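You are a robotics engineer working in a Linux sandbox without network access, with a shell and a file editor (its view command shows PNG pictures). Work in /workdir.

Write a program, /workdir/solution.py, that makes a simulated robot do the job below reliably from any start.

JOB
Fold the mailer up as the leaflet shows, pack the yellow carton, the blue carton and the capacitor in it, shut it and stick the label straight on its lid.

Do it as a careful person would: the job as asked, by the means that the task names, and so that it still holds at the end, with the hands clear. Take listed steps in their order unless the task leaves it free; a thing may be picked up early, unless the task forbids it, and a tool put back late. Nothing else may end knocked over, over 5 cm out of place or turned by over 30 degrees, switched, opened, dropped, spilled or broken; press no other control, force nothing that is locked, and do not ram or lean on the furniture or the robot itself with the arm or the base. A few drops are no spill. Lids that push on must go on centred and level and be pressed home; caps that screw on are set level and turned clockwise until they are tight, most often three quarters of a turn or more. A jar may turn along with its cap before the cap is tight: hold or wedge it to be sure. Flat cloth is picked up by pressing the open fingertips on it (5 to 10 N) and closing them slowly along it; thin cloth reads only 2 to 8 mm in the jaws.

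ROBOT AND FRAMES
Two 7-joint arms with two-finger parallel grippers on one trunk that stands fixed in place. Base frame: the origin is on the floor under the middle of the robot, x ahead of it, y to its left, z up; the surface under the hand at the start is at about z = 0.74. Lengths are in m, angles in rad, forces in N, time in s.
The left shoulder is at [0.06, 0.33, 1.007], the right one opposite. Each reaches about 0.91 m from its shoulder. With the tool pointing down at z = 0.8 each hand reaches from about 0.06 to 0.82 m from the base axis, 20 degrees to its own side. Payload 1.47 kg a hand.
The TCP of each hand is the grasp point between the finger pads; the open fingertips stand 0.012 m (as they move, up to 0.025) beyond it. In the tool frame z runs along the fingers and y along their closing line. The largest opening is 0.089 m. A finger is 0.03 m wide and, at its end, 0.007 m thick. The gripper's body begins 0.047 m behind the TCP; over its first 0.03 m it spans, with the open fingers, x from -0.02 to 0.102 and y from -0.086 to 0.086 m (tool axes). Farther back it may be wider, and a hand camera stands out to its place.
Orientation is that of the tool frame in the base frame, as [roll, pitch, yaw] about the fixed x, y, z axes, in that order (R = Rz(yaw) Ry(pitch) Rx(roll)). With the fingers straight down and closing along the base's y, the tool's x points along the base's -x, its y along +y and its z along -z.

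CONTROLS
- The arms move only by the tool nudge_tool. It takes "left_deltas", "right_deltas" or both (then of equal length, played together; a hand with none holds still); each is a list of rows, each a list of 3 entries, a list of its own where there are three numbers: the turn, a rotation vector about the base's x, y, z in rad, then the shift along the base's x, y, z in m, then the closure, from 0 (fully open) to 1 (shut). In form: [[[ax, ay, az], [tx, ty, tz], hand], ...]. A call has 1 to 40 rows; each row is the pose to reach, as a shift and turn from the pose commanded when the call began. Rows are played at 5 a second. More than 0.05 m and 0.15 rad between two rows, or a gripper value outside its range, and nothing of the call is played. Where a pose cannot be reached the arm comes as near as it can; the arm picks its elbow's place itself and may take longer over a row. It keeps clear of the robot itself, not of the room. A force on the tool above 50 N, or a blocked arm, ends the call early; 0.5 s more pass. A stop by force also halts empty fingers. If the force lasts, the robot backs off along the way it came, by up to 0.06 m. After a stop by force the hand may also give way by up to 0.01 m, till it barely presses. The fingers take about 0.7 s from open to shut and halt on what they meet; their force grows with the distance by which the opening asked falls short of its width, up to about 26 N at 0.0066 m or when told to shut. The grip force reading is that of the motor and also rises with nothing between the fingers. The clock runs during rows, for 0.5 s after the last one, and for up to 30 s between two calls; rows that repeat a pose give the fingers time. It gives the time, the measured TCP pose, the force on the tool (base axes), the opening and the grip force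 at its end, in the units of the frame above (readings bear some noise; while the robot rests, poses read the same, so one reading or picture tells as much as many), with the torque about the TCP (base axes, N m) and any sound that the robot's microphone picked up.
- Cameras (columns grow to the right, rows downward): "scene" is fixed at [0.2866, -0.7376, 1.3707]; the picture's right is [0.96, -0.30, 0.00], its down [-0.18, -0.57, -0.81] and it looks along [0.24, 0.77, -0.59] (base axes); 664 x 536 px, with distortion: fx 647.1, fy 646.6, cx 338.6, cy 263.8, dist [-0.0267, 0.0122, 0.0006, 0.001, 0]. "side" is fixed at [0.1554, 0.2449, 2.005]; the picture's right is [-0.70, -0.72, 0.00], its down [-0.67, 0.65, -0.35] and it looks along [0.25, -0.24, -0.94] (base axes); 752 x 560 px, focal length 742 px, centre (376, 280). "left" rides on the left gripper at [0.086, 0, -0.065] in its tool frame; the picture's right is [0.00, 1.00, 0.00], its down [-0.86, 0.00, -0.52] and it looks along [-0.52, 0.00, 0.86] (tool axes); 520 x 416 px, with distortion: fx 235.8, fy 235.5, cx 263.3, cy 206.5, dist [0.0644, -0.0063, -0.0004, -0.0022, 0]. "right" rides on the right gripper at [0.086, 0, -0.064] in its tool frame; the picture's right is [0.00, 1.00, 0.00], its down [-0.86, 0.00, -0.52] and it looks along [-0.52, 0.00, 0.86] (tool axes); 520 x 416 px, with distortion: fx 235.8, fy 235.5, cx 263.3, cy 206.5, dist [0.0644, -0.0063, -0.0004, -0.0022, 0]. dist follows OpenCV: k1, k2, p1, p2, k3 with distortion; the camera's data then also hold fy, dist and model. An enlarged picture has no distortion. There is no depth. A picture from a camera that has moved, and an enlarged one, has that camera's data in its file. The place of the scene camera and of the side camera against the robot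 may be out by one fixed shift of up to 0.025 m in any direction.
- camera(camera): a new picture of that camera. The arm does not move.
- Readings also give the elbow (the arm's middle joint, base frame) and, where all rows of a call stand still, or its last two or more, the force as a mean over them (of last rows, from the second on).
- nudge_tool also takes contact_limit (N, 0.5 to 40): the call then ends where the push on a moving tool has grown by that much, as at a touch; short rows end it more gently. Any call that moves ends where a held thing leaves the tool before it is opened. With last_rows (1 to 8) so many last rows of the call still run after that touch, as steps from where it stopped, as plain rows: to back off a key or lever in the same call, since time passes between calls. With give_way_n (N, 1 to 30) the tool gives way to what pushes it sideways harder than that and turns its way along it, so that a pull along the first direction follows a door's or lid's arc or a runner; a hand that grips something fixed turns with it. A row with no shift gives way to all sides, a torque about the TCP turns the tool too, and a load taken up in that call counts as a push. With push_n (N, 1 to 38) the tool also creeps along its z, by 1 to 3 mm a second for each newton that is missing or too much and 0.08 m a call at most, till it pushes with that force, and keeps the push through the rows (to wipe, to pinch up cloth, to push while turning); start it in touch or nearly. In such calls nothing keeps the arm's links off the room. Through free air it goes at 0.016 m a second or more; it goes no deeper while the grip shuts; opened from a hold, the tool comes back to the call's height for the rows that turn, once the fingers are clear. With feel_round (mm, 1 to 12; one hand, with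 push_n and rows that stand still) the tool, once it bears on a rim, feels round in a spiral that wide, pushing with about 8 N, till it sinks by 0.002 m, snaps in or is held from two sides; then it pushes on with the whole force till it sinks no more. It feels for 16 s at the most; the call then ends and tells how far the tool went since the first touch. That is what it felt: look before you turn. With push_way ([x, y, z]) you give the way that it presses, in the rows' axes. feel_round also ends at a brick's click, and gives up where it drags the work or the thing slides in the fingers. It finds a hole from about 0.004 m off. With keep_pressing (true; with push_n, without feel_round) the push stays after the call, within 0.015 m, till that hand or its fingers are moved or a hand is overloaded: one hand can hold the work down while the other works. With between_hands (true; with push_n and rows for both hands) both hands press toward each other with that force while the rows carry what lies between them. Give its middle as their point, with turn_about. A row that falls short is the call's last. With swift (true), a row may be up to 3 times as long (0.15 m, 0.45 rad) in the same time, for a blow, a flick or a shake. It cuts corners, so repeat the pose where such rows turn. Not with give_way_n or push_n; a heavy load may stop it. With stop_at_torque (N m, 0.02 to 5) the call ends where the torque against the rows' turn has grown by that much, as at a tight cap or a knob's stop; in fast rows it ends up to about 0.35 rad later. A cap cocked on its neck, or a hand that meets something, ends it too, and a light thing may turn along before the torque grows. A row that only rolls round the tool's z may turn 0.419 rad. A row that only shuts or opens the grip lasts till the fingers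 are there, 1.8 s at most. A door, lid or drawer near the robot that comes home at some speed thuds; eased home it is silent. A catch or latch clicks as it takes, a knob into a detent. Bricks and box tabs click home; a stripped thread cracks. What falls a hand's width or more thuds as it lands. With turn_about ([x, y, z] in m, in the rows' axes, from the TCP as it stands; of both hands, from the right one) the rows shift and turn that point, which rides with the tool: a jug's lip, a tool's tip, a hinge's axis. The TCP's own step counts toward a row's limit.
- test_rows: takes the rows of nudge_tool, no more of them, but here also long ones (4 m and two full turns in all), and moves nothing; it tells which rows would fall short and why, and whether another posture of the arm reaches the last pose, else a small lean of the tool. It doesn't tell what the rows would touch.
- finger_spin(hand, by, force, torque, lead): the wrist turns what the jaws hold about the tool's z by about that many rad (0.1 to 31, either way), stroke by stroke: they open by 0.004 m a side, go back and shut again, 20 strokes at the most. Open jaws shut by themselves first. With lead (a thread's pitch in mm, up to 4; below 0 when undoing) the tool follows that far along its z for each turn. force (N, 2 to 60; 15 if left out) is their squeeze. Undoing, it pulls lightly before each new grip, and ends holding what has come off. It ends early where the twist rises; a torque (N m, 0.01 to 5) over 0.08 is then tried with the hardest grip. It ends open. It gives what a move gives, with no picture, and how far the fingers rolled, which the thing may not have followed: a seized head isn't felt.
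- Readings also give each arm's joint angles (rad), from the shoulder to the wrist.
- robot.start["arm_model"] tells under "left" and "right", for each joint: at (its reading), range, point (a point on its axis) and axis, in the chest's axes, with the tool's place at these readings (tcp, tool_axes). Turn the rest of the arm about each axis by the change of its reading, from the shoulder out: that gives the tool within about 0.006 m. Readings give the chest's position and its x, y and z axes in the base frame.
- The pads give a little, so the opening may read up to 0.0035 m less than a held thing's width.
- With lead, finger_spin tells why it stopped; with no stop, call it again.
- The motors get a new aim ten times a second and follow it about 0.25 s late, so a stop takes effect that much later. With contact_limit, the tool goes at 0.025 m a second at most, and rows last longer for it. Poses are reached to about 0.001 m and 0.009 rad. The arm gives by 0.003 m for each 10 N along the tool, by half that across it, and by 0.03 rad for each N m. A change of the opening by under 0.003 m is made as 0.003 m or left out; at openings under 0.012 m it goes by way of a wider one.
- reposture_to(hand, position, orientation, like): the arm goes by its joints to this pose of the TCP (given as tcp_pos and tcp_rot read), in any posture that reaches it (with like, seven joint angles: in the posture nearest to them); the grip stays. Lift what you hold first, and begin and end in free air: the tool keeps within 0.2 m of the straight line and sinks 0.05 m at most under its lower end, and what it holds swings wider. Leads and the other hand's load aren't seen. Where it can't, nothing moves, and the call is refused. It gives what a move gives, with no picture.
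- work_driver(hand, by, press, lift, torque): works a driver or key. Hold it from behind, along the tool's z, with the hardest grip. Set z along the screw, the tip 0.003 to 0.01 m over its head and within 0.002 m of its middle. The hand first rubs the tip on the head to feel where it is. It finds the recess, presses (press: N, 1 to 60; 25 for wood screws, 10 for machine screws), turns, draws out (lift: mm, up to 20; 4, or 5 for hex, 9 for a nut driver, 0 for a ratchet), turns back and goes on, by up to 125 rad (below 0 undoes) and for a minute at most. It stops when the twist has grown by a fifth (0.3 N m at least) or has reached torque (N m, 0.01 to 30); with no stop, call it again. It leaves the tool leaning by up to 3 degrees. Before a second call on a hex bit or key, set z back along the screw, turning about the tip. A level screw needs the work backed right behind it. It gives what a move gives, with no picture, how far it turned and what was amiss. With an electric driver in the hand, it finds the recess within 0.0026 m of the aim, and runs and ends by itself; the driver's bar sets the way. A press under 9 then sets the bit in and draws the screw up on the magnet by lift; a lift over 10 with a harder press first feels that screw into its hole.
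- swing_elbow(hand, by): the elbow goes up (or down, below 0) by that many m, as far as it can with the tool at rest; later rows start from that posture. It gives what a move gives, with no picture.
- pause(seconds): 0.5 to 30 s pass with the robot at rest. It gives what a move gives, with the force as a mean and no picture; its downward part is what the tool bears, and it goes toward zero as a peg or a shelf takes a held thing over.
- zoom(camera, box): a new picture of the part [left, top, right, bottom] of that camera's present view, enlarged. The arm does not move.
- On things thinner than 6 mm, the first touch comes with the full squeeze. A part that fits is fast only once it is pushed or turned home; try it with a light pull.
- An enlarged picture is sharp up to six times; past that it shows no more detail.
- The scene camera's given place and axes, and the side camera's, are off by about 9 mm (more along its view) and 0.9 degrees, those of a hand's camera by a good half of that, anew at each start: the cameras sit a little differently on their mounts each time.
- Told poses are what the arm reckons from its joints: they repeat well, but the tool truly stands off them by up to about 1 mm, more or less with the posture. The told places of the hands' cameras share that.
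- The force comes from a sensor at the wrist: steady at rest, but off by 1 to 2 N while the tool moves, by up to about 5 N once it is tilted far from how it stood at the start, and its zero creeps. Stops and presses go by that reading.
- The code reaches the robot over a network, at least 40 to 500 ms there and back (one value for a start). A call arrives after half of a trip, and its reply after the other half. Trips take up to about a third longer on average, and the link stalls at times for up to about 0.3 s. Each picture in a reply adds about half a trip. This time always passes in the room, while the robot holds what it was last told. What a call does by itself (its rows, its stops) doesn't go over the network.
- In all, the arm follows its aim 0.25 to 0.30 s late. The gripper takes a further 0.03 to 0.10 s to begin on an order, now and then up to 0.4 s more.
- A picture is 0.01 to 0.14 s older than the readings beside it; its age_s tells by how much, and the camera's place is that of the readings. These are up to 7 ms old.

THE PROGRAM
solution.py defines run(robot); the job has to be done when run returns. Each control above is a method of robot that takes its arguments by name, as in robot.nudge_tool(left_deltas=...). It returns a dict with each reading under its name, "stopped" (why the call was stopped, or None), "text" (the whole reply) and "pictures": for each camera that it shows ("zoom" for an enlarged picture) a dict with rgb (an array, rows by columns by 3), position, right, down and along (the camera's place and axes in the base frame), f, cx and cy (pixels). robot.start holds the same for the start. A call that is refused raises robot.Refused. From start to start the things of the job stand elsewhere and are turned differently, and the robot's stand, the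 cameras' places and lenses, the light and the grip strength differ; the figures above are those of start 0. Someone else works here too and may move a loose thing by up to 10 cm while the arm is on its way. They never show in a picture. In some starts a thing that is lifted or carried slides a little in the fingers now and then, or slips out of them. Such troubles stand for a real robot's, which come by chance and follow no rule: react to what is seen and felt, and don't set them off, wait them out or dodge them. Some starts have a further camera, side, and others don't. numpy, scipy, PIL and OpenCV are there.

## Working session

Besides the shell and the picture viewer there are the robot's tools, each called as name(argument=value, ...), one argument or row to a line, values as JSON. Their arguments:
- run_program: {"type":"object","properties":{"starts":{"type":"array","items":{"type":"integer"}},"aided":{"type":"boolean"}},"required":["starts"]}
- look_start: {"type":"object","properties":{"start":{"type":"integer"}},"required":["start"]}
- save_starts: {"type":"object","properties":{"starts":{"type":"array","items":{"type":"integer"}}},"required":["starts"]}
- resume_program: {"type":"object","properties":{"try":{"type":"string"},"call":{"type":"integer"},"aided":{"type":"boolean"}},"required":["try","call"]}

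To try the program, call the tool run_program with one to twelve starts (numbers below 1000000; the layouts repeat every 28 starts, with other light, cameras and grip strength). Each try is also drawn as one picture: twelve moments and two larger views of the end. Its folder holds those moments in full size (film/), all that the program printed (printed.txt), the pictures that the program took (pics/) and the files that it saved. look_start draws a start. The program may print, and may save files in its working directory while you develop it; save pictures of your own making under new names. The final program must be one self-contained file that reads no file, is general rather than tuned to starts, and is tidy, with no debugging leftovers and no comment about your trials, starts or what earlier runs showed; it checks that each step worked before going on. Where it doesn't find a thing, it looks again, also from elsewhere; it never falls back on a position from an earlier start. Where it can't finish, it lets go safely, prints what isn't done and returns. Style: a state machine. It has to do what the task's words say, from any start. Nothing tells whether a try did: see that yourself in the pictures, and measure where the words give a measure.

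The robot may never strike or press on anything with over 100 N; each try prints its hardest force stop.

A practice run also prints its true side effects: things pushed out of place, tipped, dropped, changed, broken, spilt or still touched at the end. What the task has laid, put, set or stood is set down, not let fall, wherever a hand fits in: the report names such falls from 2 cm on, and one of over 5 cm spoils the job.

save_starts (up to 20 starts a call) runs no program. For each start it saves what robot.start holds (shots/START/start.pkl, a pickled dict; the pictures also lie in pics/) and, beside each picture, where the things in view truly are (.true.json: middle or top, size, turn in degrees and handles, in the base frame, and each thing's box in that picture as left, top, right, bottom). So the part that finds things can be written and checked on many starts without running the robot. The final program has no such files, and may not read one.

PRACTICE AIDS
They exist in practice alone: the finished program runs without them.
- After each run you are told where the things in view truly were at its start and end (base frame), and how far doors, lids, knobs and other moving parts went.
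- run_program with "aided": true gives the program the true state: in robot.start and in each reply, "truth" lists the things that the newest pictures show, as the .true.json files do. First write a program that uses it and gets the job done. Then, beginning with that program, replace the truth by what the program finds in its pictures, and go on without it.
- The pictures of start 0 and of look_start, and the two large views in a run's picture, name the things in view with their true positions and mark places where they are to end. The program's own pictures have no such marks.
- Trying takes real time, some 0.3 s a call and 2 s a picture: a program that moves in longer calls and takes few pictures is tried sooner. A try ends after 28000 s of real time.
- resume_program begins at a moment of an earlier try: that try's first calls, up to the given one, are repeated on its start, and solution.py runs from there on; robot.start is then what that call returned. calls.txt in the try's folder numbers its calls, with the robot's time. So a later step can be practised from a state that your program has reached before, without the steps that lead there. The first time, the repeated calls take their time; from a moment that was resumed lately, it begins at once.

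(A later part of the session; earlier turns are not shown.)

```bash
cd /workdir && sed -n 1,360p dev/job.py
```

```text
# ---------------------------------------------------------------- the job
FLOOR = Frame(0, 0, 0)
# Each state: what it achieves, the method that does it, and that method's arguments.
STATES = {
    'survey': ('find the things on the table', 'survey'),
    'align': ('lay the blank out in front of the robot', 'align'),
    'crease': ('raise the front and the back wall off the table', 'start_creases'),
    'lid': ('raise the lid off the table', 'raise_lid'),
    'back': ('fold the back wall up', 'fold_back'),
    'front': ('fold the front wall up', 'fold_front'),
    'right ears': ('fold the right ears in', 'fold_ears', 'right'),
    'left ears': ('fold the left ears in', 'fold_ears', 'left'),
    'left side': ('raise the left side', 'raise_side', 'left'),
    'left lock': ('roll the left side wall in', 'roll_side', 'left'),
    'right side': ('raise the right side', 'raise_side', 'right'),
    'right lock': ('roll the right side wall in', 'roll_side', 'right'),
    'yellow': ('pack the yellow carton', 'pack', 'yellow carton', -47.5),
    'blue': ('pack the blue carton', 'pack', 'blue carton', 45.0),
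    'capacitor': ('pack the capacitor', 'pack', 'capacitor', -2.0),
    'right wing': ('fold the right wing in', 'fold_wing', 'right'),
    'left wing': ('fold the left wing in', 'fold_wing', 'left'),
    'tuck': ('fold the tuck flap in', 'fold_tuck'),
    'shut': ('shut the lid', 'shut_lid'),
    'peel': ('take the label off its feeder', 'peel_label'),
    'stick': ('stick the label straight on the lid', 'stick_label'),
    'smooth': ('press the label down', 'smooth_label')}
TRIES = 6


class Job:
    def __init__(self, robot):
        self.robot = robot
        self.arms = Arms(robot)
        self.eyes = Eyes(robot, self.arms)
        self.place = Frame(470, 0, -90)
        self.mailer = self.table = self.label = self.hold = None
        self.items, self.working, self.unsure = {}, (), False

    def run(self, state='survey'):
        order, failures = list(STATES), dict.fromkeys(STATES, 0)
        while state:
            try:
                self.enter(state)
                state = dict(zip(order, order[1:])).get(state)
            except (Setback, self.robot.Refused) as trouble:
                print(f'{state}: {trouble}')
                failures[state] += 1
                self.withdraw()
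                if failures[state] >= TRIES:
                    print('Not done:', '; '.join(STATES[name][0] for name in order[order.index(state):]))
                    return
                state = getattr(trouble, 'redo', None) or state
        print('The mailer is folded, packed, shut and labelled.')

    def enter(self, state):
        _, method, *arguments = STATES[state]
        if self.unsure and state != 'survey':
            self.look({name: self.mailer.angles[name] for name in self.working})
        self.working, self.unsure = (), False
        getattr(self, method)(*arguments)

    # ------------------------------------------------------------ getting about
    def resting(self, hand, spin, gap=0.0):
        at = self.place.world((SIDES[hand] * 230, -80, 260))
        return Pose(at, easy_spin(hand, spin, at), gap=gap)

    def travel(self, paths, elbow=0, **options):
        """From free air to the given poses, by way of the resting places.

        There the wrists roll, an arm takes the posture that its work needs, and an idle hand waits.
        """
        arms, ways = self.arms, {}
        for hand, now in arms.aim.items():
            if hand not in paths and now.at[2] > TABLE_Z + 200 and np.linalg.norm(now.at - self.resting(hand, now.spin).at) > 40:
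                ways[hand] = [self.resting(hand, now.spin)]
        for hand, path in paths.items():
            ready = self.resting(hand, path[0].spin, path[0].gap)
            side = 1 if SIDES[hand] * (path[-1].spin - heading(hand, path[-1].at)) > 122 else elbow
            if arms.awkward(hand, side):
                arms.move({**ways, **{h: self.resting(h, arms.aim[h].spin, paths[h][0].gap) for h in paths}})
                arms.reposture(hand, ready, side)
        for hand, path in paths.items():
            ways[hand] = [self.resting(hand, pose.spin, path[0].gap) for pose in (arms.aim[hand], path[0])] + path
        arms.move(ways, **options)

    def view_from(self, poses):
        self.travel({hand: [within_reach(hand, pose)] for hand, pose in poses.items()}, leeway=60)

    def rest(self, *hands):
        self.arms.move({hand: self.resting(hand, self.arms.aim[hand].spin) for hand in hands})

    def rise(self, hand):
        pose = self.arms.aim[hand]
        self.arms.move({hand: within_reach(hand, pose.moved(UP * max(TABLE_Z + 240 - pose.at[2], 0)))}, leeway=40)

    def along(self, u, v, z):
        return self.mailer.frame.axes @ (u, v, z)

    def back_out(self, hand):
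        """Let go of whatever is between the fingers, draw them out lengthwise and go up."""
        arms = self.arms
        arms.ease(hand)
        pose = arms.aim[hand]
        if arms.gap(hand) > pose.gap + 1.2:
            pose = pose.but(gap=min(arms.gap(hand) + (10 if arms.gap(hand) > 20 else 30), FULL_GAP))
            arms.move({hand: pose})
        if pose.at[2] < TABLE_Z + 230:
            arms.move({hand: pose.moved(-45 * pose.axes[:, 2])}, leeway=20)
            self.rise(hand)
        self.rest(hand)

    def withdraw(self):
        """Take both hands away from the work after a setback, the holding one last."""
        for hand in sorted(HANDS, key=lambda h: bool(self.hold) and h == self.hold[0]):
            for _ in range(3):
                try:
                    self.back_out(hand)
                    break
                except (Setback, self.robot.Refused):
                    self.arms.resync(hand)
        self.hold, self.unsure = None, True

    # ------------------------------------------------------------ holding the mailer
    def release(self):
        if self.hold:
            self.back_out(self.hold[0])
            self.hold = None

    def pin(self, hand, pose, force):
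        self.travel({hand: [pose.moved(UP * 110), pose.moved(UP * 30), pose.moved(UP * 1.5)]})
        self.arms.bear(hand, force)

    def hold_side_panel(self):
        if self.hold != ('right', 'panel'):
            self.release()
            self.hold = 'right', 'panel'
            self.pin('right', pin_pose(self.mailer, 165, 0, AWAY, (15, 0)), 26)

    def hold_rim(self):
        if self.hold != ('right', 'rim'):
            if self.astray():
                self.hold_wall('right', 'side')
            self.release()
            self.hold = 'right', 'rim'
            self.pin('right', rim_pose(self.mailer), 11)
            self.look()

    def astray(self):
        frame = self.mailer.frame
        return np.linalg.norm(frame.origin - self.place.origin) > 35 or abs(wrap(frame.yaw - self.place.yaw)) > 10

    def hold_wall(self, hand, wall):
        """Grip the front or a side wall, draw the mailer back to its place if it has strayed, and press it down."""
        if self.hold == (hand, wall):
            return
        self.release()
        arms, self.hold = self.arms, (hand, wall)
        pose = wall_pose(self.mailer, hand, wall)
        above = pose.moved(-40 * pose.axes[:, 2])
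        self.travel({hand: [within_reach(hand, above.moved(UP * 90)), above, pose]})
        arms.move({hand: pose.but(gap=0)})
        check(abs(arms.gap(hand) - (10.5 if wall == 'side' else 3.5)) < 2.5, f'the fingers are not on the {wall} wall')
        if self.astray():
            self.mailer = Mailer(self.place, self.mailer.angles)
            arms.move({hand: wall_pose(self.mailer, hand, wall).but(gap=0)}, step=8, swing=3)
        arms.bear(hand, 12)
        self.assume({'front': 88})
        self.look(facing=wall == 'front')

    # ------------------------------------------------------------ looking
    def station(self, hand, target, distance, facing):
        s = SIDES[hand]
        tilt, spin = ((s * 8, -20), FACING[hand] - s * 28) if facing else ((s * 38, -12), OUTWARD[hand])
        return self.eyes.aimed(hand, target, self.place.axes[:2, :2] @ tilt, distance, spin + self.place.yaw)

    def look(self, expected=(), slack=4.0, facing=False):
        """Measure the mailer with the free hands' cameras. `expected` guesses at folds that have changed."""
        expected = dict(expected)
        guess = self.mailer.folded(expected)
        hands = [hand for hand in HANDS if not self.hold or hand != self.hold[0]]
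        for slack, give in ((slack, 3.0), (30.0, 15.0), (6.0, 8.0), (30.0, 15.0), (6.0, 8.0)):
            flat = guess.angles['back'] < 60
            target = guess.frame.world(MIDDLE if flat else (0, 15, 50))
            self.view_from({hand: self.station(hand, target, 400 if flat else 345, facing) for hand in hands})
            views = [self.eyes.shoot(hand, guess.solids(), 15 + 5 * slack) for hand in hands]
            creases = {**dict.fromkeys(guess.springy(), give), **dict.fromkeys(expected, 30.0)}
            seen, fit = fit_mailer(views, guess, slack, creases)
            if slack > 20:
                guess = Mailer(seen.frame, guess.angles)
            elif fit.support > 0.5:
                self.mailer = seen
                return seen.angles
        raise Setback('the mailer does not look as it should')

    def assume(self, angles):
        self.mailer = self.mailer.folded(angles)

    def overview(self, stations):
        views = []
        for x, y, z, lean in stations:
            self.arms.move({hand: FLOOR.pose((x, -s * y, z), s * 180, (lean, 0)) for hand, s in SIDES.items()})
            views += [self.eyes.shoot(hand) for hand in HANDS]
        return views

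    def look_at_label(self):
        for distance in (210, 340, 210):
            at = self.label.frame.origin
            spin = heading('right', at) - 60
            self.view_from({'right': self.eyes.aimed('right', at, (-8, -8), distance, spin, FULL_GAP)})
            views = [self.eyes.shoot('right', self.label.solids(), 0.45 * distance)]
            label, fit = fit_item(views, 'label', find_label(views)[1], 8)
            if fit.support > 0.6:
                moved, self.label = np.linalg.norm(label.frame.origin - at), label
                if distance == 210 and moved < 45:
                    return
        raise Setback('the label is not to be seen on its feeder')

    def survey(self):
        for hand, s in SIDES.items():
            self.arms.reposture(hand, FLOOR.pose((380, -s * 200, 350), s * 180, gap=FULL_GAP))
        views = []
        for stations in (((340, 200, 350, 6), (560, 200, 330, -10)), ((420, 330, 380, 0), (520, 110, 380, -8))):
            views += self.overview(stations)
            found = [find_blank(views), find_label(views)] + [find_item(views, name, IN_REACH) for name in ITEMS]
            if min(score for score, _ in found) > 0.35:
                break
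        else:
            raise Setback('not all the things of the job are to be seen')
        self.mailer, self.label, *items = (thing for _, thing in found)
        self.view_from({hand: self.eyes.aimed(hand, self.mailer.frame.world(MIDDLE), (-12, -36 * s), 440, -90 * s)
                        for hand, s in SIDES.items()})
        views += [self.eyes.shoot(hand, self.mailer.solids(), 50) for hand in HANDS]
        self.mailer, self.eyes.errors, fit = calibrate(views, self.mailer)
        check(fit.support > 0.75, 'the pictures of the blank disagree')
        for view in views:
            view.correct(self.eyes.errors[view.hand])
        self.items = {name: fit_item(views[:-2], name, item, 8)[0] for name, item in zip(ITEMS, items)}
        self.look_at_label()
        things = [self.mailer, *self.items.values()]
        nearest = min([self.mailer.frame.world(MIDDLE)[0]] + [item.frame.origin[0] for item in self.items.values()])
        clutter = find_clutter(views[:-2], [solid for thing in things for solid in thing.solids()])
        self.table = Table(find_table_edge(views[:-2], nearest - 15), clutter, self.label)
        self.place = self.table.work_place(self.mailer, list(self.items.values()))

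    def search(self, name, hand):
        """Look for an item from high up, at first round where it was, then all over the table."""
        at = self.items[name].frame.origin
        for target, radius in ((at, 190), (self.place.world((SIDES[hand] * 220, 100, 0)), 900)):
            views = []
            for tilt, spin in (((-18, 0), -130), ((-5, 22), 90)):
                self.view_from({hand: self.eyes.aimed(hand, target, np.multiply(tilt, (1, -SIDES[hand])), 370, -spin * SIDES[hand])})
                views.append(self.eyes.shoot(hand))
            score, item = find_item(views, name, IN_REACH & (np.linalg.norm(GRID - at[:2], axis=2) < radius))
            if score > 0.35:
                self.items[name] = fit_item(views, name, item, 8)[0]
                return
        raise Setback(f'the {name} is not to be seen')

    # ------------------------------------------------------------ moving items
    def others(self, name):
        return [item for other, item in self.items.items() if other != name]

    def tall_room(self):
        return distance_to(cells_of([s[:, :2] for s in self.mailer.solids() if s[:, 2].max() > TABLE_Z + 40], (0, 0, 0)))

    def fetch(self, name, for_packing, shallow=False):
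        """Take hold of an item. Gives the hand, and whether the item can go into the mailer like that."""
        hand = hover = None
        for _ in range(6):
            grasps = {h: self.table.grasp(h, self.items[name], self.others(name), self.tall_room(), for_packing)
                      for h in ([hand] if hand else HANDS)}
            hand = min(grasps, key=lambda h: grasps[h][0])
            _, pose, packable = grasps[hand]
            if hover and np.linalg.norm(pose.at - hover.at) < 12 and abs(pose.spin - hover.spin) < 15:
                break
            if hover:
                self.rise(hand)
            self.travel({hand: [within_reach(hand, pose.moved(UP * 235)), pose.moved(UP * 80)]}, leeway=25)
            hover = pose
            item, fit = fit_item([self.eyes.shoot(hand, self.items[name].solids(), 45)], name, self.items[name], 8)
            if fit.support > 0.3:
                self.items[name] = item
            else:
                self.rise(hand)
                self.search(name, hand)
                hover = None
        else:
            raise Setback(f'the {name} is not where it is expected')
        width, pose = pose.gap - 16, pose.moved(UP * 2.5 * shallow)
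        self.arms.move({hand: [pose.moved(UP * 45), pose]}, step=18)
        self.arms.move({hand: pose.but(gap=width - 7)})
        check(abs(self.arms.gap(hand) - width + 1) < 4, f'the {name} is not between the fingers')
        return hand, packable

    def put_down(self, name, hand, goal, way_in=()):
        """Carry the item low over the table, along `way_in` if there is one, and set it down. If stopped, put it back."""
        arms, item, start, width = self.arms, self.items[name], self.arms.aim[hand], self.arms.gap(hand)
        lifted = start.moved(UP * 27)
        way = [lifted, *self.table.carry_way(hand, lifted, [*way_in, goal][0], self.tall_room()), *way_in, goal.moved(UP * 10)]
        try:
            arms.move({hand: way}, carrying=True, step=24)
            check(abs(arms.gap(hand) - width) < 4, f'the {name} has slipped')
        except Setback:
            if abs(arms.gap(hand) - width) < 4:
                passed = np.argmin([np.linalg.norm(pose.at - arms.aim[hand].at) for pose in way])
                arms.move({hand: way[passed::-1]}, carrying=True, step=24)
                arms.attempt({hand: start}, step=5, contact_limit=5)
            raise
        else:
            arms.attempt({hand: goal}, step=5, contact_limit=5)
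        finally:
            end = arms.aim[hand]
            self.items[name] = self.lying(name, *end.at[:2], item.frame.yaw + end.spin - start.spin)
        arms.move({hand: end.but(gap=width + 6)})
        arms.move({hand: arms.aim[hand].moved(UP * 32)}, step=12)

    def lying(self, name, x, y, yaw):
        on_card = lookup(cells_of([solid[:, :2] for solid in self.mailer.solids()], (0, 0, 0)), np.array([x, y]))
        return Item(Frame(x, y, yaw, TABLE_Z + CARD * on_card), ITEMS[name])

    def set_aside(self, name, hand, taken, near):
        pose = self.arms.aim[hand]
        spot = self.table.parking_place(hand, taken, self.others(name), near)
        down = pose.but(at=np.r_[spot[:2], TABLE_Z + pose.at[2] - self.items[name].frame.origin[2] + 0.5])
        self.put_down(name, hand, down)
        self.rise(hand)

    def put_in(self, name, u):
        """Carry an item over a side wall and set it down on the mailer's floor."""
        hand, packable = self.fetch(name, True, shallow=abs(u) < 23)
        s, frame, pose = SIDES[hand], self.mailer.frame, self.arms.aim[hand]
        if not packable:
            self.set_aside(name, hand, cells_of([rectangle(360, 260, 0, 30)], frame_values(frame)), frame.world((s * 250, 0, 0)))
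            raise Setback(f'the {name} has to be taken anew')
        lean, height = np.linalg.norm(pose.lean), pose.at[2] - self.items[name].frame.origin[2]

        def carry(u, v, z):
            return frame.pose((u, v, height + z), FACING[hand], (0, -lean), pose.gap)

        v = 0.7 * lean - 10
        self.put_down(name, hand, carry(u, v, CARD + 0.5),
                      [carry(s * 175, v - 12, 27), carry(s * 150, v - 8, 80), carry(u, v, 80)])
        return hand

    def push_on(self, name, hand, goal):
        """Push an item along the mailer's floor with the shut fingers, from a place in which they fit."""
        frame = self.mailer.frame
        corners = frame.local(self.items[name].solids()[0])
        (u, v, _), half = corners.mean(0), np.ptp(corners[:, 0]) / 2
        way, v = np.sign(goal - u), np.clip(v - 2, -20, 6)
        start, end = np.clip(u - way * (half + 15), -50, 50), goal - way * (min(self.items[name].size[:2]) / 2 + 6.5)
        path = [frame.pose((a, v, z), FACING[hand], (0, -6 - max(v, 0))) for a, z in
                ((start, 45), (start, 14), (end, 14), (end - 5 * way, 15), (end - 5 * way, 45))]
        if self.arms.aim[hand].at[2] > TABLE_Z + 100:
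            self.travel({hand: [path[0].moved(self.along(0, -25, 150))]})
        self.arms.move({hand: path[:2]}, step=15)
        self.arms.move({hand: path[2:]}, step=8)
        self.items[name] = self.lying(name, *frame.world((goal, corners[:, 1].mean(), 0))[:2], self.items[name].frame.yaw)
```

```bash
cd /workdir && sed -n 360,720p dev/job.py
```

```text
        self.items[name] = self.lying(name, *frame.world((goal, corners[:, 1].mean(), 0))[:2], self.items[name].frame.yaw)

    def look_inside(self, name, hand):
        """Measure an item that is believed to lie in the mailer. Gives its corners in the mailer's frame."""
        frame, item = self.mailer.frame, self.items[name]
        if self.arms.aim[hand].at[2] < TABLE_Z + 200:
            self.arms.move({hand: self.arms.aim[hand].moved(self.along(0, -15, 60))})
            self.rise(hand)
        self.view_from({hand: self.eyes.aimed(hand, frame.world((0, -8, 10)), self.along(SIDES[hand] * 8, -5, 0)[:2], 330,
                                              OUTWARD[hand] + frame.yaw, FULL_GAP)})
        views = [self.eyes.shoot(hand, self.mailer.solids()[:1], 70)]
        self.items[name], fit = fit_item(views, name, item, 8)
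        if fit.support < 0.3:
            self.search(name, hand)
        return frame.local(self.items[name].solids()[0])

    def pack(self, name, goal):
        """Set an item down between the side walls, where the hand fits in, and push it on to its place."""
        self.release()
        hand, half = 'left', min(ITEMS[name][:2]) / 2
        if self.near_mailer(name, 60):
            self.look_inside(name, hand)
        if not self.near_mailer(name, 0):
            hand = self.put_in(name, np.clip(goal, -23, 23))
            if abs(goal) > 23:
                self.push_on(name, hand, goal)
        for _ in range(3):
            corners = self.look_inside(name, hand)
            check(self.near_mailer(name, 0), f'the {name} is not in the mailer')
            if np.abs(corners[:, 0] - goal).max() < half + 5:
                break
            self.push_on(name, hand, goal)
        check((np.abs(corners[:, :2]) < (71, 46)).all(), f'the {name} lies in the way of a flap')

    def near_mailer(self, name, margin):
        return (np.abs(self.mailer.frame.local(self.items[name].frame.origin)[:2]) < np.add((HALF_U, HALF_V), margin)).all()

    # ------------------------------------------------------------ laying out
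    def drag(self, stroke):
        arms = self.arms
        self.travel({hand: [within_reach(hand, path[0].moved(UP * 150)), path[0].moved(UP * 25), path[0].moved(UP * 3)]
                     for hand, path in stroke.items()})
        arms.move({hand: [pose.moved(UP * 3) for pose in path[:1] * 6 + path] for hand, path in stroke.items()},
                  step=20, dwell=2, push_n=9, push_way=[0, 0, -1])
        arms.move({hand: [path[-1].moved(UP * 14), path[-1].moved(UP * 35)] for hand, path in stroke.items()})
        for hand in HANDS:
            arms.resync(hand)
        arms.move({hand: within_reach(hand, path[-1].moved(UP * 150)) for hand, path in stroke.items()})

    def align(self):
        """Clear the items out of the way and drag the blank, with both hands, to the place of work."""
        for _ in range(14):
            frame = self.mailer.frame
            there = np.linalg.norm(frame.origin - self.place.origin) < 9 and abs(wrap(frame.yaw - self.place.yaw)) < 3.5
            route = self.table.route(frame, frame if there else self.place, list(self.items.values()))
            taken = cells_of(BLANK, route) | cells_of(LOW_WORK, route[-1])
            in_the_way = [name for name, item in self.items.items() if distance_to(taken)[footprint([item])].min() < 12]
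            if in_the_way:
                name = in_the_way[0]
                self.set_aside(name, self.fetch(name, False)[0], taken, self.items[name].frame.origin)
                continue
            if there:
                return
            stroke = self.table.stroke(route)
            self.drag(stroke)
            self.mailer = Mailer(Frame(*route[len(stroke['left']) - 1]))
            self.look(slack=12)
        raise Setback('the blank does not come to the place of work')

    # ------------------------------------------------------------ folding
    def lift_by_friction(self):
        """Press a pad against the front edge and raise it, and the base with it, round the back crease."""
        arms, box = self.arms, self.mailer
        depth = 5.0 if box.frame.world(FRONT_EDGE)[0] < self.table.edge - 2 else 0.3
        self.travel({'left': [edge_pose(box, 0, -8, 100), edge_pose(box, 0, -8, 8)]})
        idle, overlap = arms.force('left'), 5.4

        def push():
            return (idle - arms.force('left')) @ box.frame.axes[:, 1]

        arms.move({'left': [edge_pose(box, 0, v, -depth) for v in (-6, -6, overlap)]}, step=4, dwell=2)
        for heights in ((-depth,), (1.5 - depth, 3 - depth, 5 - depth, 8 - depth)):
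            if abs(push() - 8) > 1.5:
                overlap += np.clip((8 - push()) / 1.6, -3, 5)
            arms.move({'left': [edge_pose(box, 0, overlap, z) for z in heights]}, step=4, dwell=2)
            check(push() > 3, 'the finger has no hold on the front edge')
        arms.move({'left': [edge_pose(box, a, overlap * (1 - 0.6 * sin(a) ** 2), -depth) for a in (*range(6, 47, 5), 46, 46, 37, 29, 22)]
                   + [edge_pose(box, 22, -14), ramp_pose(box, 25, 30), ramp_pose(box, 12, 22), ramp_pose(box, 12)]})

    def start_creases(self):
        """Tip the base up while the back wall is pinned. Then pin the base, so that the front wall rises on the finger under it."""
        arms, box = self.arms, self.mailer
        if box.angles['back'] > 10 and box.angles['front'] > 20:
            return
        self.release()
        self.hold, self.working = ('right', 'back'), ['front', 'back']
        self.pin('right', pin_pose(box, 18, 85, AWAY, (28, 0)), 26)
        if box.angles['front'] > 20:
            self.travel({'left': [ramp_pose(box, 12, 30).moved(UP * 90), ramp_pose(box, 12, 30)]})
            arms.move({'left': [ramp_pose(box, 18, 0, tipped) for tipped in (0, 10, 20, 30, 42, 42, 42, 30, 15, 0)]})
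        else:
            self.lift_by_friction()
        arms.ease('right')
        pose = base_pin_pose(box)
        arms.move({'right': [arms.aim['right'].moved(UP * 35), pose.moved(UP * 45), pose.moved(UP * 1.5)]})
        self.hold = 'right', 'base'
        arms.bear('right', 26)
        arms.move({'left': [ramp_pose(box, a) for a in (20, 30, 40, 50, 60, 70, 70, 55, 40)]
                   + [ramp_pose(box, 40, 25), ramp_pose(box, 40, 25).moved(UP * 80)]})
        angles, self.working = self.look({'back': 13, 'front': 25}), ()
        check(angles['back'] > 10 and angles['front'] > 20, 'the walls have not stayed up')

    def raise_lid(self):
        if self.hold != ('right', 'base'):
            self.release()
            self.hold = 'right', 'base'
            self.pin('right', base_pin_pose(self.mailer), 26)
            self.look({'back': self.mailer.angles['back']})
        box, start, self.working = self.mailer, self.mailer.angles['back'], ['back']
        check(start > 10, 'the lid lies too low to get under', redo='crease')
        self.travel({'left': way_behind_lid(box, 'left', max(start - 8, 7.5))})
        self.arms.move({'left': [lid_pose(box, 'left', a, min(a / 3, 10)) for a in np.linspace(start + 3, 85, 8)]
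                        + [lid_pose(box, 'left', a, lid) for a, lid in ((85, 10), (85, 10), (70, 4), (50, 0))]
                        + way_behind_lid(box, 'left', 30)[::-1]})
        self.assume({'back': 38})

    def fold_back(self):
        """Card springs back by nearly half, so each fold is taken far over and held there."""
        arms = self.arms
        self.hold_side_panel()
        start = self.look({'back': self.mailer.angles['back']}, facing=True)['back']
        check(start > 25, 'the lid has not stayed up', redo='lid')
        box, top, self.working = self.mailer, 156 + 4 * (start > 60), ['back']
        self.travel({'left': way_behind_lid(box, 'left', max(start - 12, 6))})
        over = [lid_pose(box, 'left', a, np.clip((a - start) / 5, 0, 10)) for a in np.linspace(start - 5, 132, 11)]
        slide = [back_pose(box, 134, height) for height in (150, 125, 100, 75, 48)]
        arms.move({'left': over + slide + [back_pose(box, a, 48) for a in (140, 146, 151, top)]})
        arms.wait(8)
        arms.move({'left': [back_pose(box, 145, 48)] + slide[::-1] + over[-1:]
                   + [lid_pose(box, 'left', a, (a - 90) / 8) for a in range(125, 80, -10)] + way_behind_lid(box, 'left', 72)[::-1]})
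        check(77 < self.look({'back': 86})['back'] < 105, 'the back wall does not stand upright')

    def fold_front(self):
        arms = self.arms
        self.hold_side_panel()
        box, start, self.working = self.mailer, self.mailer.angles['front'], ['front']
        entry = front_pose(box, max(start - 12, 10)).moved(self.along(0, -25, 5))
        self.travel({'left': [entry.moved(UP * 90), entry]})
        arms.move({'left': [front_pose(box, a) for a in np.linspace(start, 146 + 5 * (start > 60), 12)]})
        arms.wait(6)
        arms.move({'left': [front_pose(box, a) for a in range(135, 60, -10)] + [front_pose(box, 65).moved(self.along(0, -10, 100))]})
        self.rest('left')
        self.release()
        check(75 < self.look({'front': 82})['front'] < 105, 'the front wall does not stand upright')

    def swing_flap(self, hand, pose_at, start, top, way_in):
        """Push a flap round from `start` to `top`, hold it there and let it come back."""
        entry = pose_at(start - 27)
        self.travel({hand: [entry.moved(self.along(*shift)) for shift in way_in] + [entry]})
        self.arms.move({hand: [pose_at(a) for a in np.linspace(start, top, 11)]})
        self.arms.wait(5)
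        self.arms.move({hand: [pose_at(a) for a in np.linspace(top - 15, 60, 6)]
                        + [pose_at(60).moved(self.along(SIDES[hand] * u, v, z)) for u, v, z in ((40, 0, 15), (60, -25, 100))]})

    def fold_ears(self, side):
        s = SIDES[side]
        self.hold_wall(OTHER[side], 'front')
        folded = {f'{side} {end} ear': 85 for end in ('back', 'front')}
        self.working = list(folded)
        for end in ('back', 'front'):
            self.swing_flap(side, lambda a: ear_pose(self.mailer, side, end, a), 0, 148, ((s * 35, 0, 110), (s * 35, 0, 30)))
        angles = self.look(folded)
        check(min(angles[name] for name in folded) > 42, 'an ear has not stayed in')
        self.assume(folded)

    def raise_side(self, side):
        """Tip the mailer to get a finger under the flat side, and bend that up until it stays off the table."""
        arms, s, other, outer = self.arms, SIDES[side], OTHER[side], side + ' outer'
        self.hold_wall(other, 'front')
        box, self.working = self.mailer, [outer]
        if box.angles[outer] > 20:
            return
        beside = box.frame.pose((s * 245, 0, 11), INWARD[side], (s * 30, -6))
        self.travel({side: [beside.moved(UP * 130), beside.moved(UP * 60)]})
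        arms.ease(other)
        level = arms.aim[other]
        arms.move({other: level.turned(self.along(0, -s * 8, 0), box.frame.world((-s * HALF_U, 0, 0))), side: beside}, step=15)
        arms.move({side: beside.moved(self.along(-s * 35, 0, 0))})
        arms.move({other: level}, step=5)
        arms.bear(other, 12)
        path = [side_pose(box, side, a, 10) for a in (13, 25, 37, 49, 61, 73, 61, 49, 37, 25)]
        arms.move({side: path + [path[-1].moved(self.along(s * 45, 0, z)) for z in (0, 110)]})
        check(self.look({outer: 35}, slack=7, facing=True)[outer] > 20, 'the side has not stayed up')
        if np.linalg.norm(self.mailer.frame.origin - box.frame.origin) > 4:
            self.release()

    def roll_side(self, side):
        """Fold the side up and over the ears, and press its tab into the slot."""
        arms, s = self.arms, SIDES[side]
        locked = {f'{side} outer': 90, f'{side} top': 92, f'{side} inner': 88}
        self.hold_wall(OTHER[side], 'front')
        box, self.working, clicks = self.mailer, list(locked), arms.clicks
        way_in = way_behind_lid(box, side, 68)
        self.travel({side: way_in + [lid_pose(box, side, a) for a in (80, 90, 99, 90, 75)] + way_in[:0:-1]})
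        rise = [side_pose(box, side, a, 10) for a in np.linspace(box.angles[side + ' outer'] - 12, 85, 6)]
        arms.move({side: [rise[0].moved(self.along(s * 45, 0, z)) for z in (110, 0)] + rise
                   + [side_pose(box, side, 90, curl) for curl in (20, 35, 50, 65, 75)]})
        arms.move({side: roll_pose(box, side, -15, 102)}, dwell=2)
        arms.move({side: [roll_pose(box, side, *step) for step in ((0, 102), (12, 100), (22, 92), (35, 89), (50, 88.5))]}, step=10)
        arms.move({side: [straddle_pose(box, side, 58, 89, 22), straddle_pose(box, side, 60, 89, 11)]}, step=5)
        arms.move({side: [straddle_pose(box, side, 82.6, 82.6, z) for z in (11, 11, 11, 11, 8)]}, step=3, dwell=2)
        arms.move({side: straddle_pose(box, side, 70, 95, 9)}, dwell=2)
        arms.move({side: straddle_pose(box, side, 70, 95, 76)})
        for force in (14, 26):
            arms.move({side: [straddle_pose(box, side, 81, 81, z) for z in (76, 76, 76, 67)]})
            arms.bear(side, force)
            arms.ease(side)
            if arms.clicks > clicks:
                break
        arms.move({side: [straddle_pose(box, side, 81, 81, 95), straddle_pose(box, side, 120, 120, 160).moved(self.along(0, -30, 0))]})
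        self.rest(side)
        self.release()
        self.assume({'front': 89, 'back': 89, f'{side} front ear': 90, f'{side} back ear': 90})
        angles = self.look(locked)
        check(arms.clicks > clicks and angles[f'{side} outer'] > 80, 'the side wall has not locked')
        self.assume(locked)

    def fold_wing(self, side):
        s, wing = SIDES[side], side + ' wing'
        self.hold_wall(OTHER[side], 'side')
        self.working, before = [wing], self.mailer.frame
        self.swing_flap(side, lambda a: wing_pose(self.mailer, side, a), 0, 163, ((s * 50, 0, 70), (s * 50, 0, 0)))
        check(self.look({wing: 92})[wing] > 65 and abs(wrap(self.mailer.frame.yaw - before.yaw)) < 6, 'the wing has not stayed in')
        self.assume({wing: 92})

    def fold_tuck(self):
        arms = self.arms
        if self.mailer.angles['tuck'] > 35:
            return
        self.hold_rim()
        box, self.working = self.mailer, ['tuck']
        lid, tuck = box.angles['lid'], box.angles['tuck']
        pose = tuck_pose(box, lid, tuck, 50)
        self.travel({'left': [pose.moved(UP * 75 + self.along(-140, 0, 0)), pose.moved(-60 * pose.axes[:, 2]), pose]}, elbow=-1)
        arms.move({'left': pose.but(gap=0)})
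        check(1.2 < arms.gap('left') < 6, 'the fingers are not on the tuck flap')
        arms.move({'left': [tuck_pose(box, -a / 9, a, 0) for a in np.linspace(tuck + 10, 90, 9)]})
        arms.wait(4)
        arms.move({'left': [tuck_pose(box, 0, a, 0) for a in (75, 62, 50)]})
        pose = tuck_pose(box, 0, 50, 40)
        arms.move({'left': pose})
        arms.move({'left': [pose.moved(-50 * pose.axes[:, 2]), pose.moved(-50 * pose.axes[:, 2] + UP * 30)]})
        check(self.look({'tuck': 46})['tuck'] > 28, 'the tuck flap has not stayed bent')

    def shut_lid(self):
        """Pinch the tuck flap toward the lid, so that it passes inside the front wall as the lid comes down."""
        arms = self.arms
        self.working = ['lid', 'tuck']
        if self.mailer.angles['lid'] < 85:
            self.hold_rim()
            box = self.mailer
            lid, tuck = np.clip(box.angles['lid'], 0, 55), box.angles['tuck']
            entry = vee_pose(box, lid, tuck - 14, 40, FULL_GAP)
            self.travel({'left': [entry.moved(UP * 55 + self.along(-140, 0, 0)), entry.moved(UP * 55), entry]}, elbow=-1)
            arms.move({'left': [vee_pose(box, lid + 6 * k ** 0.5, tuck + (110 - tuck) * k, 40, FULL_GAP) for k in np.linspace(0.1, 1, 6)]})
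            arms.move({'left': [vee_pose(box, lid + 8, 120, 38, 70), vee_pose(box, lid + 10, 128, 36)]}, dwell=2)
            down = [vee_pose(box, a, np.interp(a, [20, 50, 70], [128, 124, 112]), np.interp(a, [10, 30, 70], [36, 31, 25]))
                    for a in np.linspace(lid + 15, 70, 8)]
            self.assume({'lid': 20, 'tuck': 70})
            check(not arms.attempt({'left': down}, contact_limit=16)[0], 'the lid has jammed', redo='right wing')
            arms.move({'left': [shutting_pose(box, 72, 72, 45), shutting_pose(box, 74, 74)]}, step=12, dwell=2)
            arms.ease('right')
            arms.move({'right': arms.aim['right'].moved(self.along(20, -30, 20))})
            self.release()
            arms.attempt({'left': [shutting_pose(box, lid, 80) for lid in (80, 86, 93, 98)]}, step=12, dwell=4, contact_limit=20)
            arms.move({'left': arms.aim['left'].moved(UP * 120)})
        self.assume({'lid': 88, 'tuck': 88})
        check(self.look({'lid': 90})['lid'] > 85, 'the lid has not stayed shut')

    # ------------------------------------------------------------ the label
    def peel_label(self):
        """Raise the end that overhangs the feeder with the lower finger, pinch it and lift the label off.

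        The hand lies as flat as the arm's reach allows.
        """
        arms = self.arms
        self.look_at_label()
        feeder = self.label.frame
        self.travel({'right': [self.resting('right', feeder.yaw + 180, 30)]})
        for pitch in (LABEL_PITCH, 33, 45, 53, 60):
            depth = max(11.5 * sin(pitch) / cos(pitch), 10)
            gap = max((depth + 9) / cos(pitch), 30)
            under = label_pose(feeder, pitch, -30, -depth, gap)
            way_in = [label_pose(feeder, 70, -70, 120, gap), under.moved(-55 * under.axes[:, 2])]
            peel = [label_pose(feeder, pitch, PINCH + v, z, 0) for v, z in ((1, 10), (3, 25), (0, 60), (0, 110))]
            if arms.can_reach('right', way_in + [under] + peel):
                break
        arms.move({'right': way_in})
        arms.move({'right': under}, step=15)
        arms.move({'right': [label_pose(feeder, pitch, PINCH, 2, g) for g in (gap, 12, 0)]}, step=3, dwell=3)
        check(0.12 < arms.gap('right') < 3.5, 'the label is not between the fingers')
        arms.move({'right': peel[:-1]}, carrying=True, step=4)
        arms.move({'right': peel[-1]}, carrying=True, step=20)

    def label_place(self):
        return Frame(*self.mailer.frame.world((LABEL_U, 0, 0))[:2], self.mailer.frame.yaw, TABLE_Z + WALL + CARD)

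    def look_at_lid(self, raised):
        """How far the label lies off its place on the lid: across, along and in its turn."""
        place = self.label_place()
        self.view_from({'left': self.eyes.aimed('left', place.origin, (0, 0), 250, OUTWARD['left'] + place.yaw)})
        fit = fit_laid_label(self.eyes.shoot('left', Item(place, self.label.size).solids(), 70), place, raised)
        check(fit.support > 0.5, 'the label is not to be seen on the lid', redo='peel')
        return fit.values[:3]

    def stick_label(self):
        """Lay the label on the lid, see that it lies straight, and hold it down while the pinching hand lets go."""
        arms, aim = self.arms, self.label_place()

        def lay(v, z, gap=0):
            return label_pose(aim, LABEL_PITCH, PINCH + v, z, gap)

        for last in (False, False, True):
            arms.move({'right': lay(0, 85)}, carrying=True, step=24)
            arms.move({'right': [lay(0, 60), lay(0, 9)]}, carrying=True, step=6)
            u, v, askew = self.look_at_lid(raised=10)
            if last or np.hypot(u, v) < 3.5 and abs(askew) < 2.5:
                break
            arms.move({'right': lay(0, 60)}, carrying=True, step=6)
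            aim = Frame(*aim.world((-u, -v, 0))[:2], aim.yaw - askew, aim.origin[2])
        self.pin('left', self.label_place().pose((0, 20, 1), OUTWARD['left']), 8)
        arms.move({'right': lay(-2, 8.5, 10)}, dwell=3)
        arms.move({'right': lay(-30, 9.5, 10)}, step=3)
        arms.move({'right': [lay(-50, 24, 10), lay(-70, 105, 10)]}, step=15)
        self.rest('right')
        arms.ease('left')
        arms.move({'left': arms.aim['left'].moved(UP * 15)})

    def smooth_label(self):
        """Dab the label down, from the end that sticks already to the other."""
        place = self.label_place()
        dabs = [place.pose((u, v, z), OUTWARD['left']) for v in (27, 13, 0, -13, -27) for u in (-10, 10) for z in (7, 0, -6, -6, -6, 7)]
        if self.arms.aim['left'].at[2] > TABLE_Z + 200:
            self.travel({'left': [dabs[0].moved(UP * 100)]})
        self.arms.move({'left': dabs})
        self.back_out('left')
        check(self.look({'lid': 90})['lid'] > 85, 'the lid has come open')
        u, v, askew = self.look_at_lid(raised=0)
        self.rest(*HANDS)
        if np.hypot(u, v) > 10 or abs(askew) > 6:
            print(f'The label sticks {np.hypot(u, v):.0f} mm and {abs(askew):.0f} degrees off its place.')


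def run(robot):
    Job(robot).run()
```

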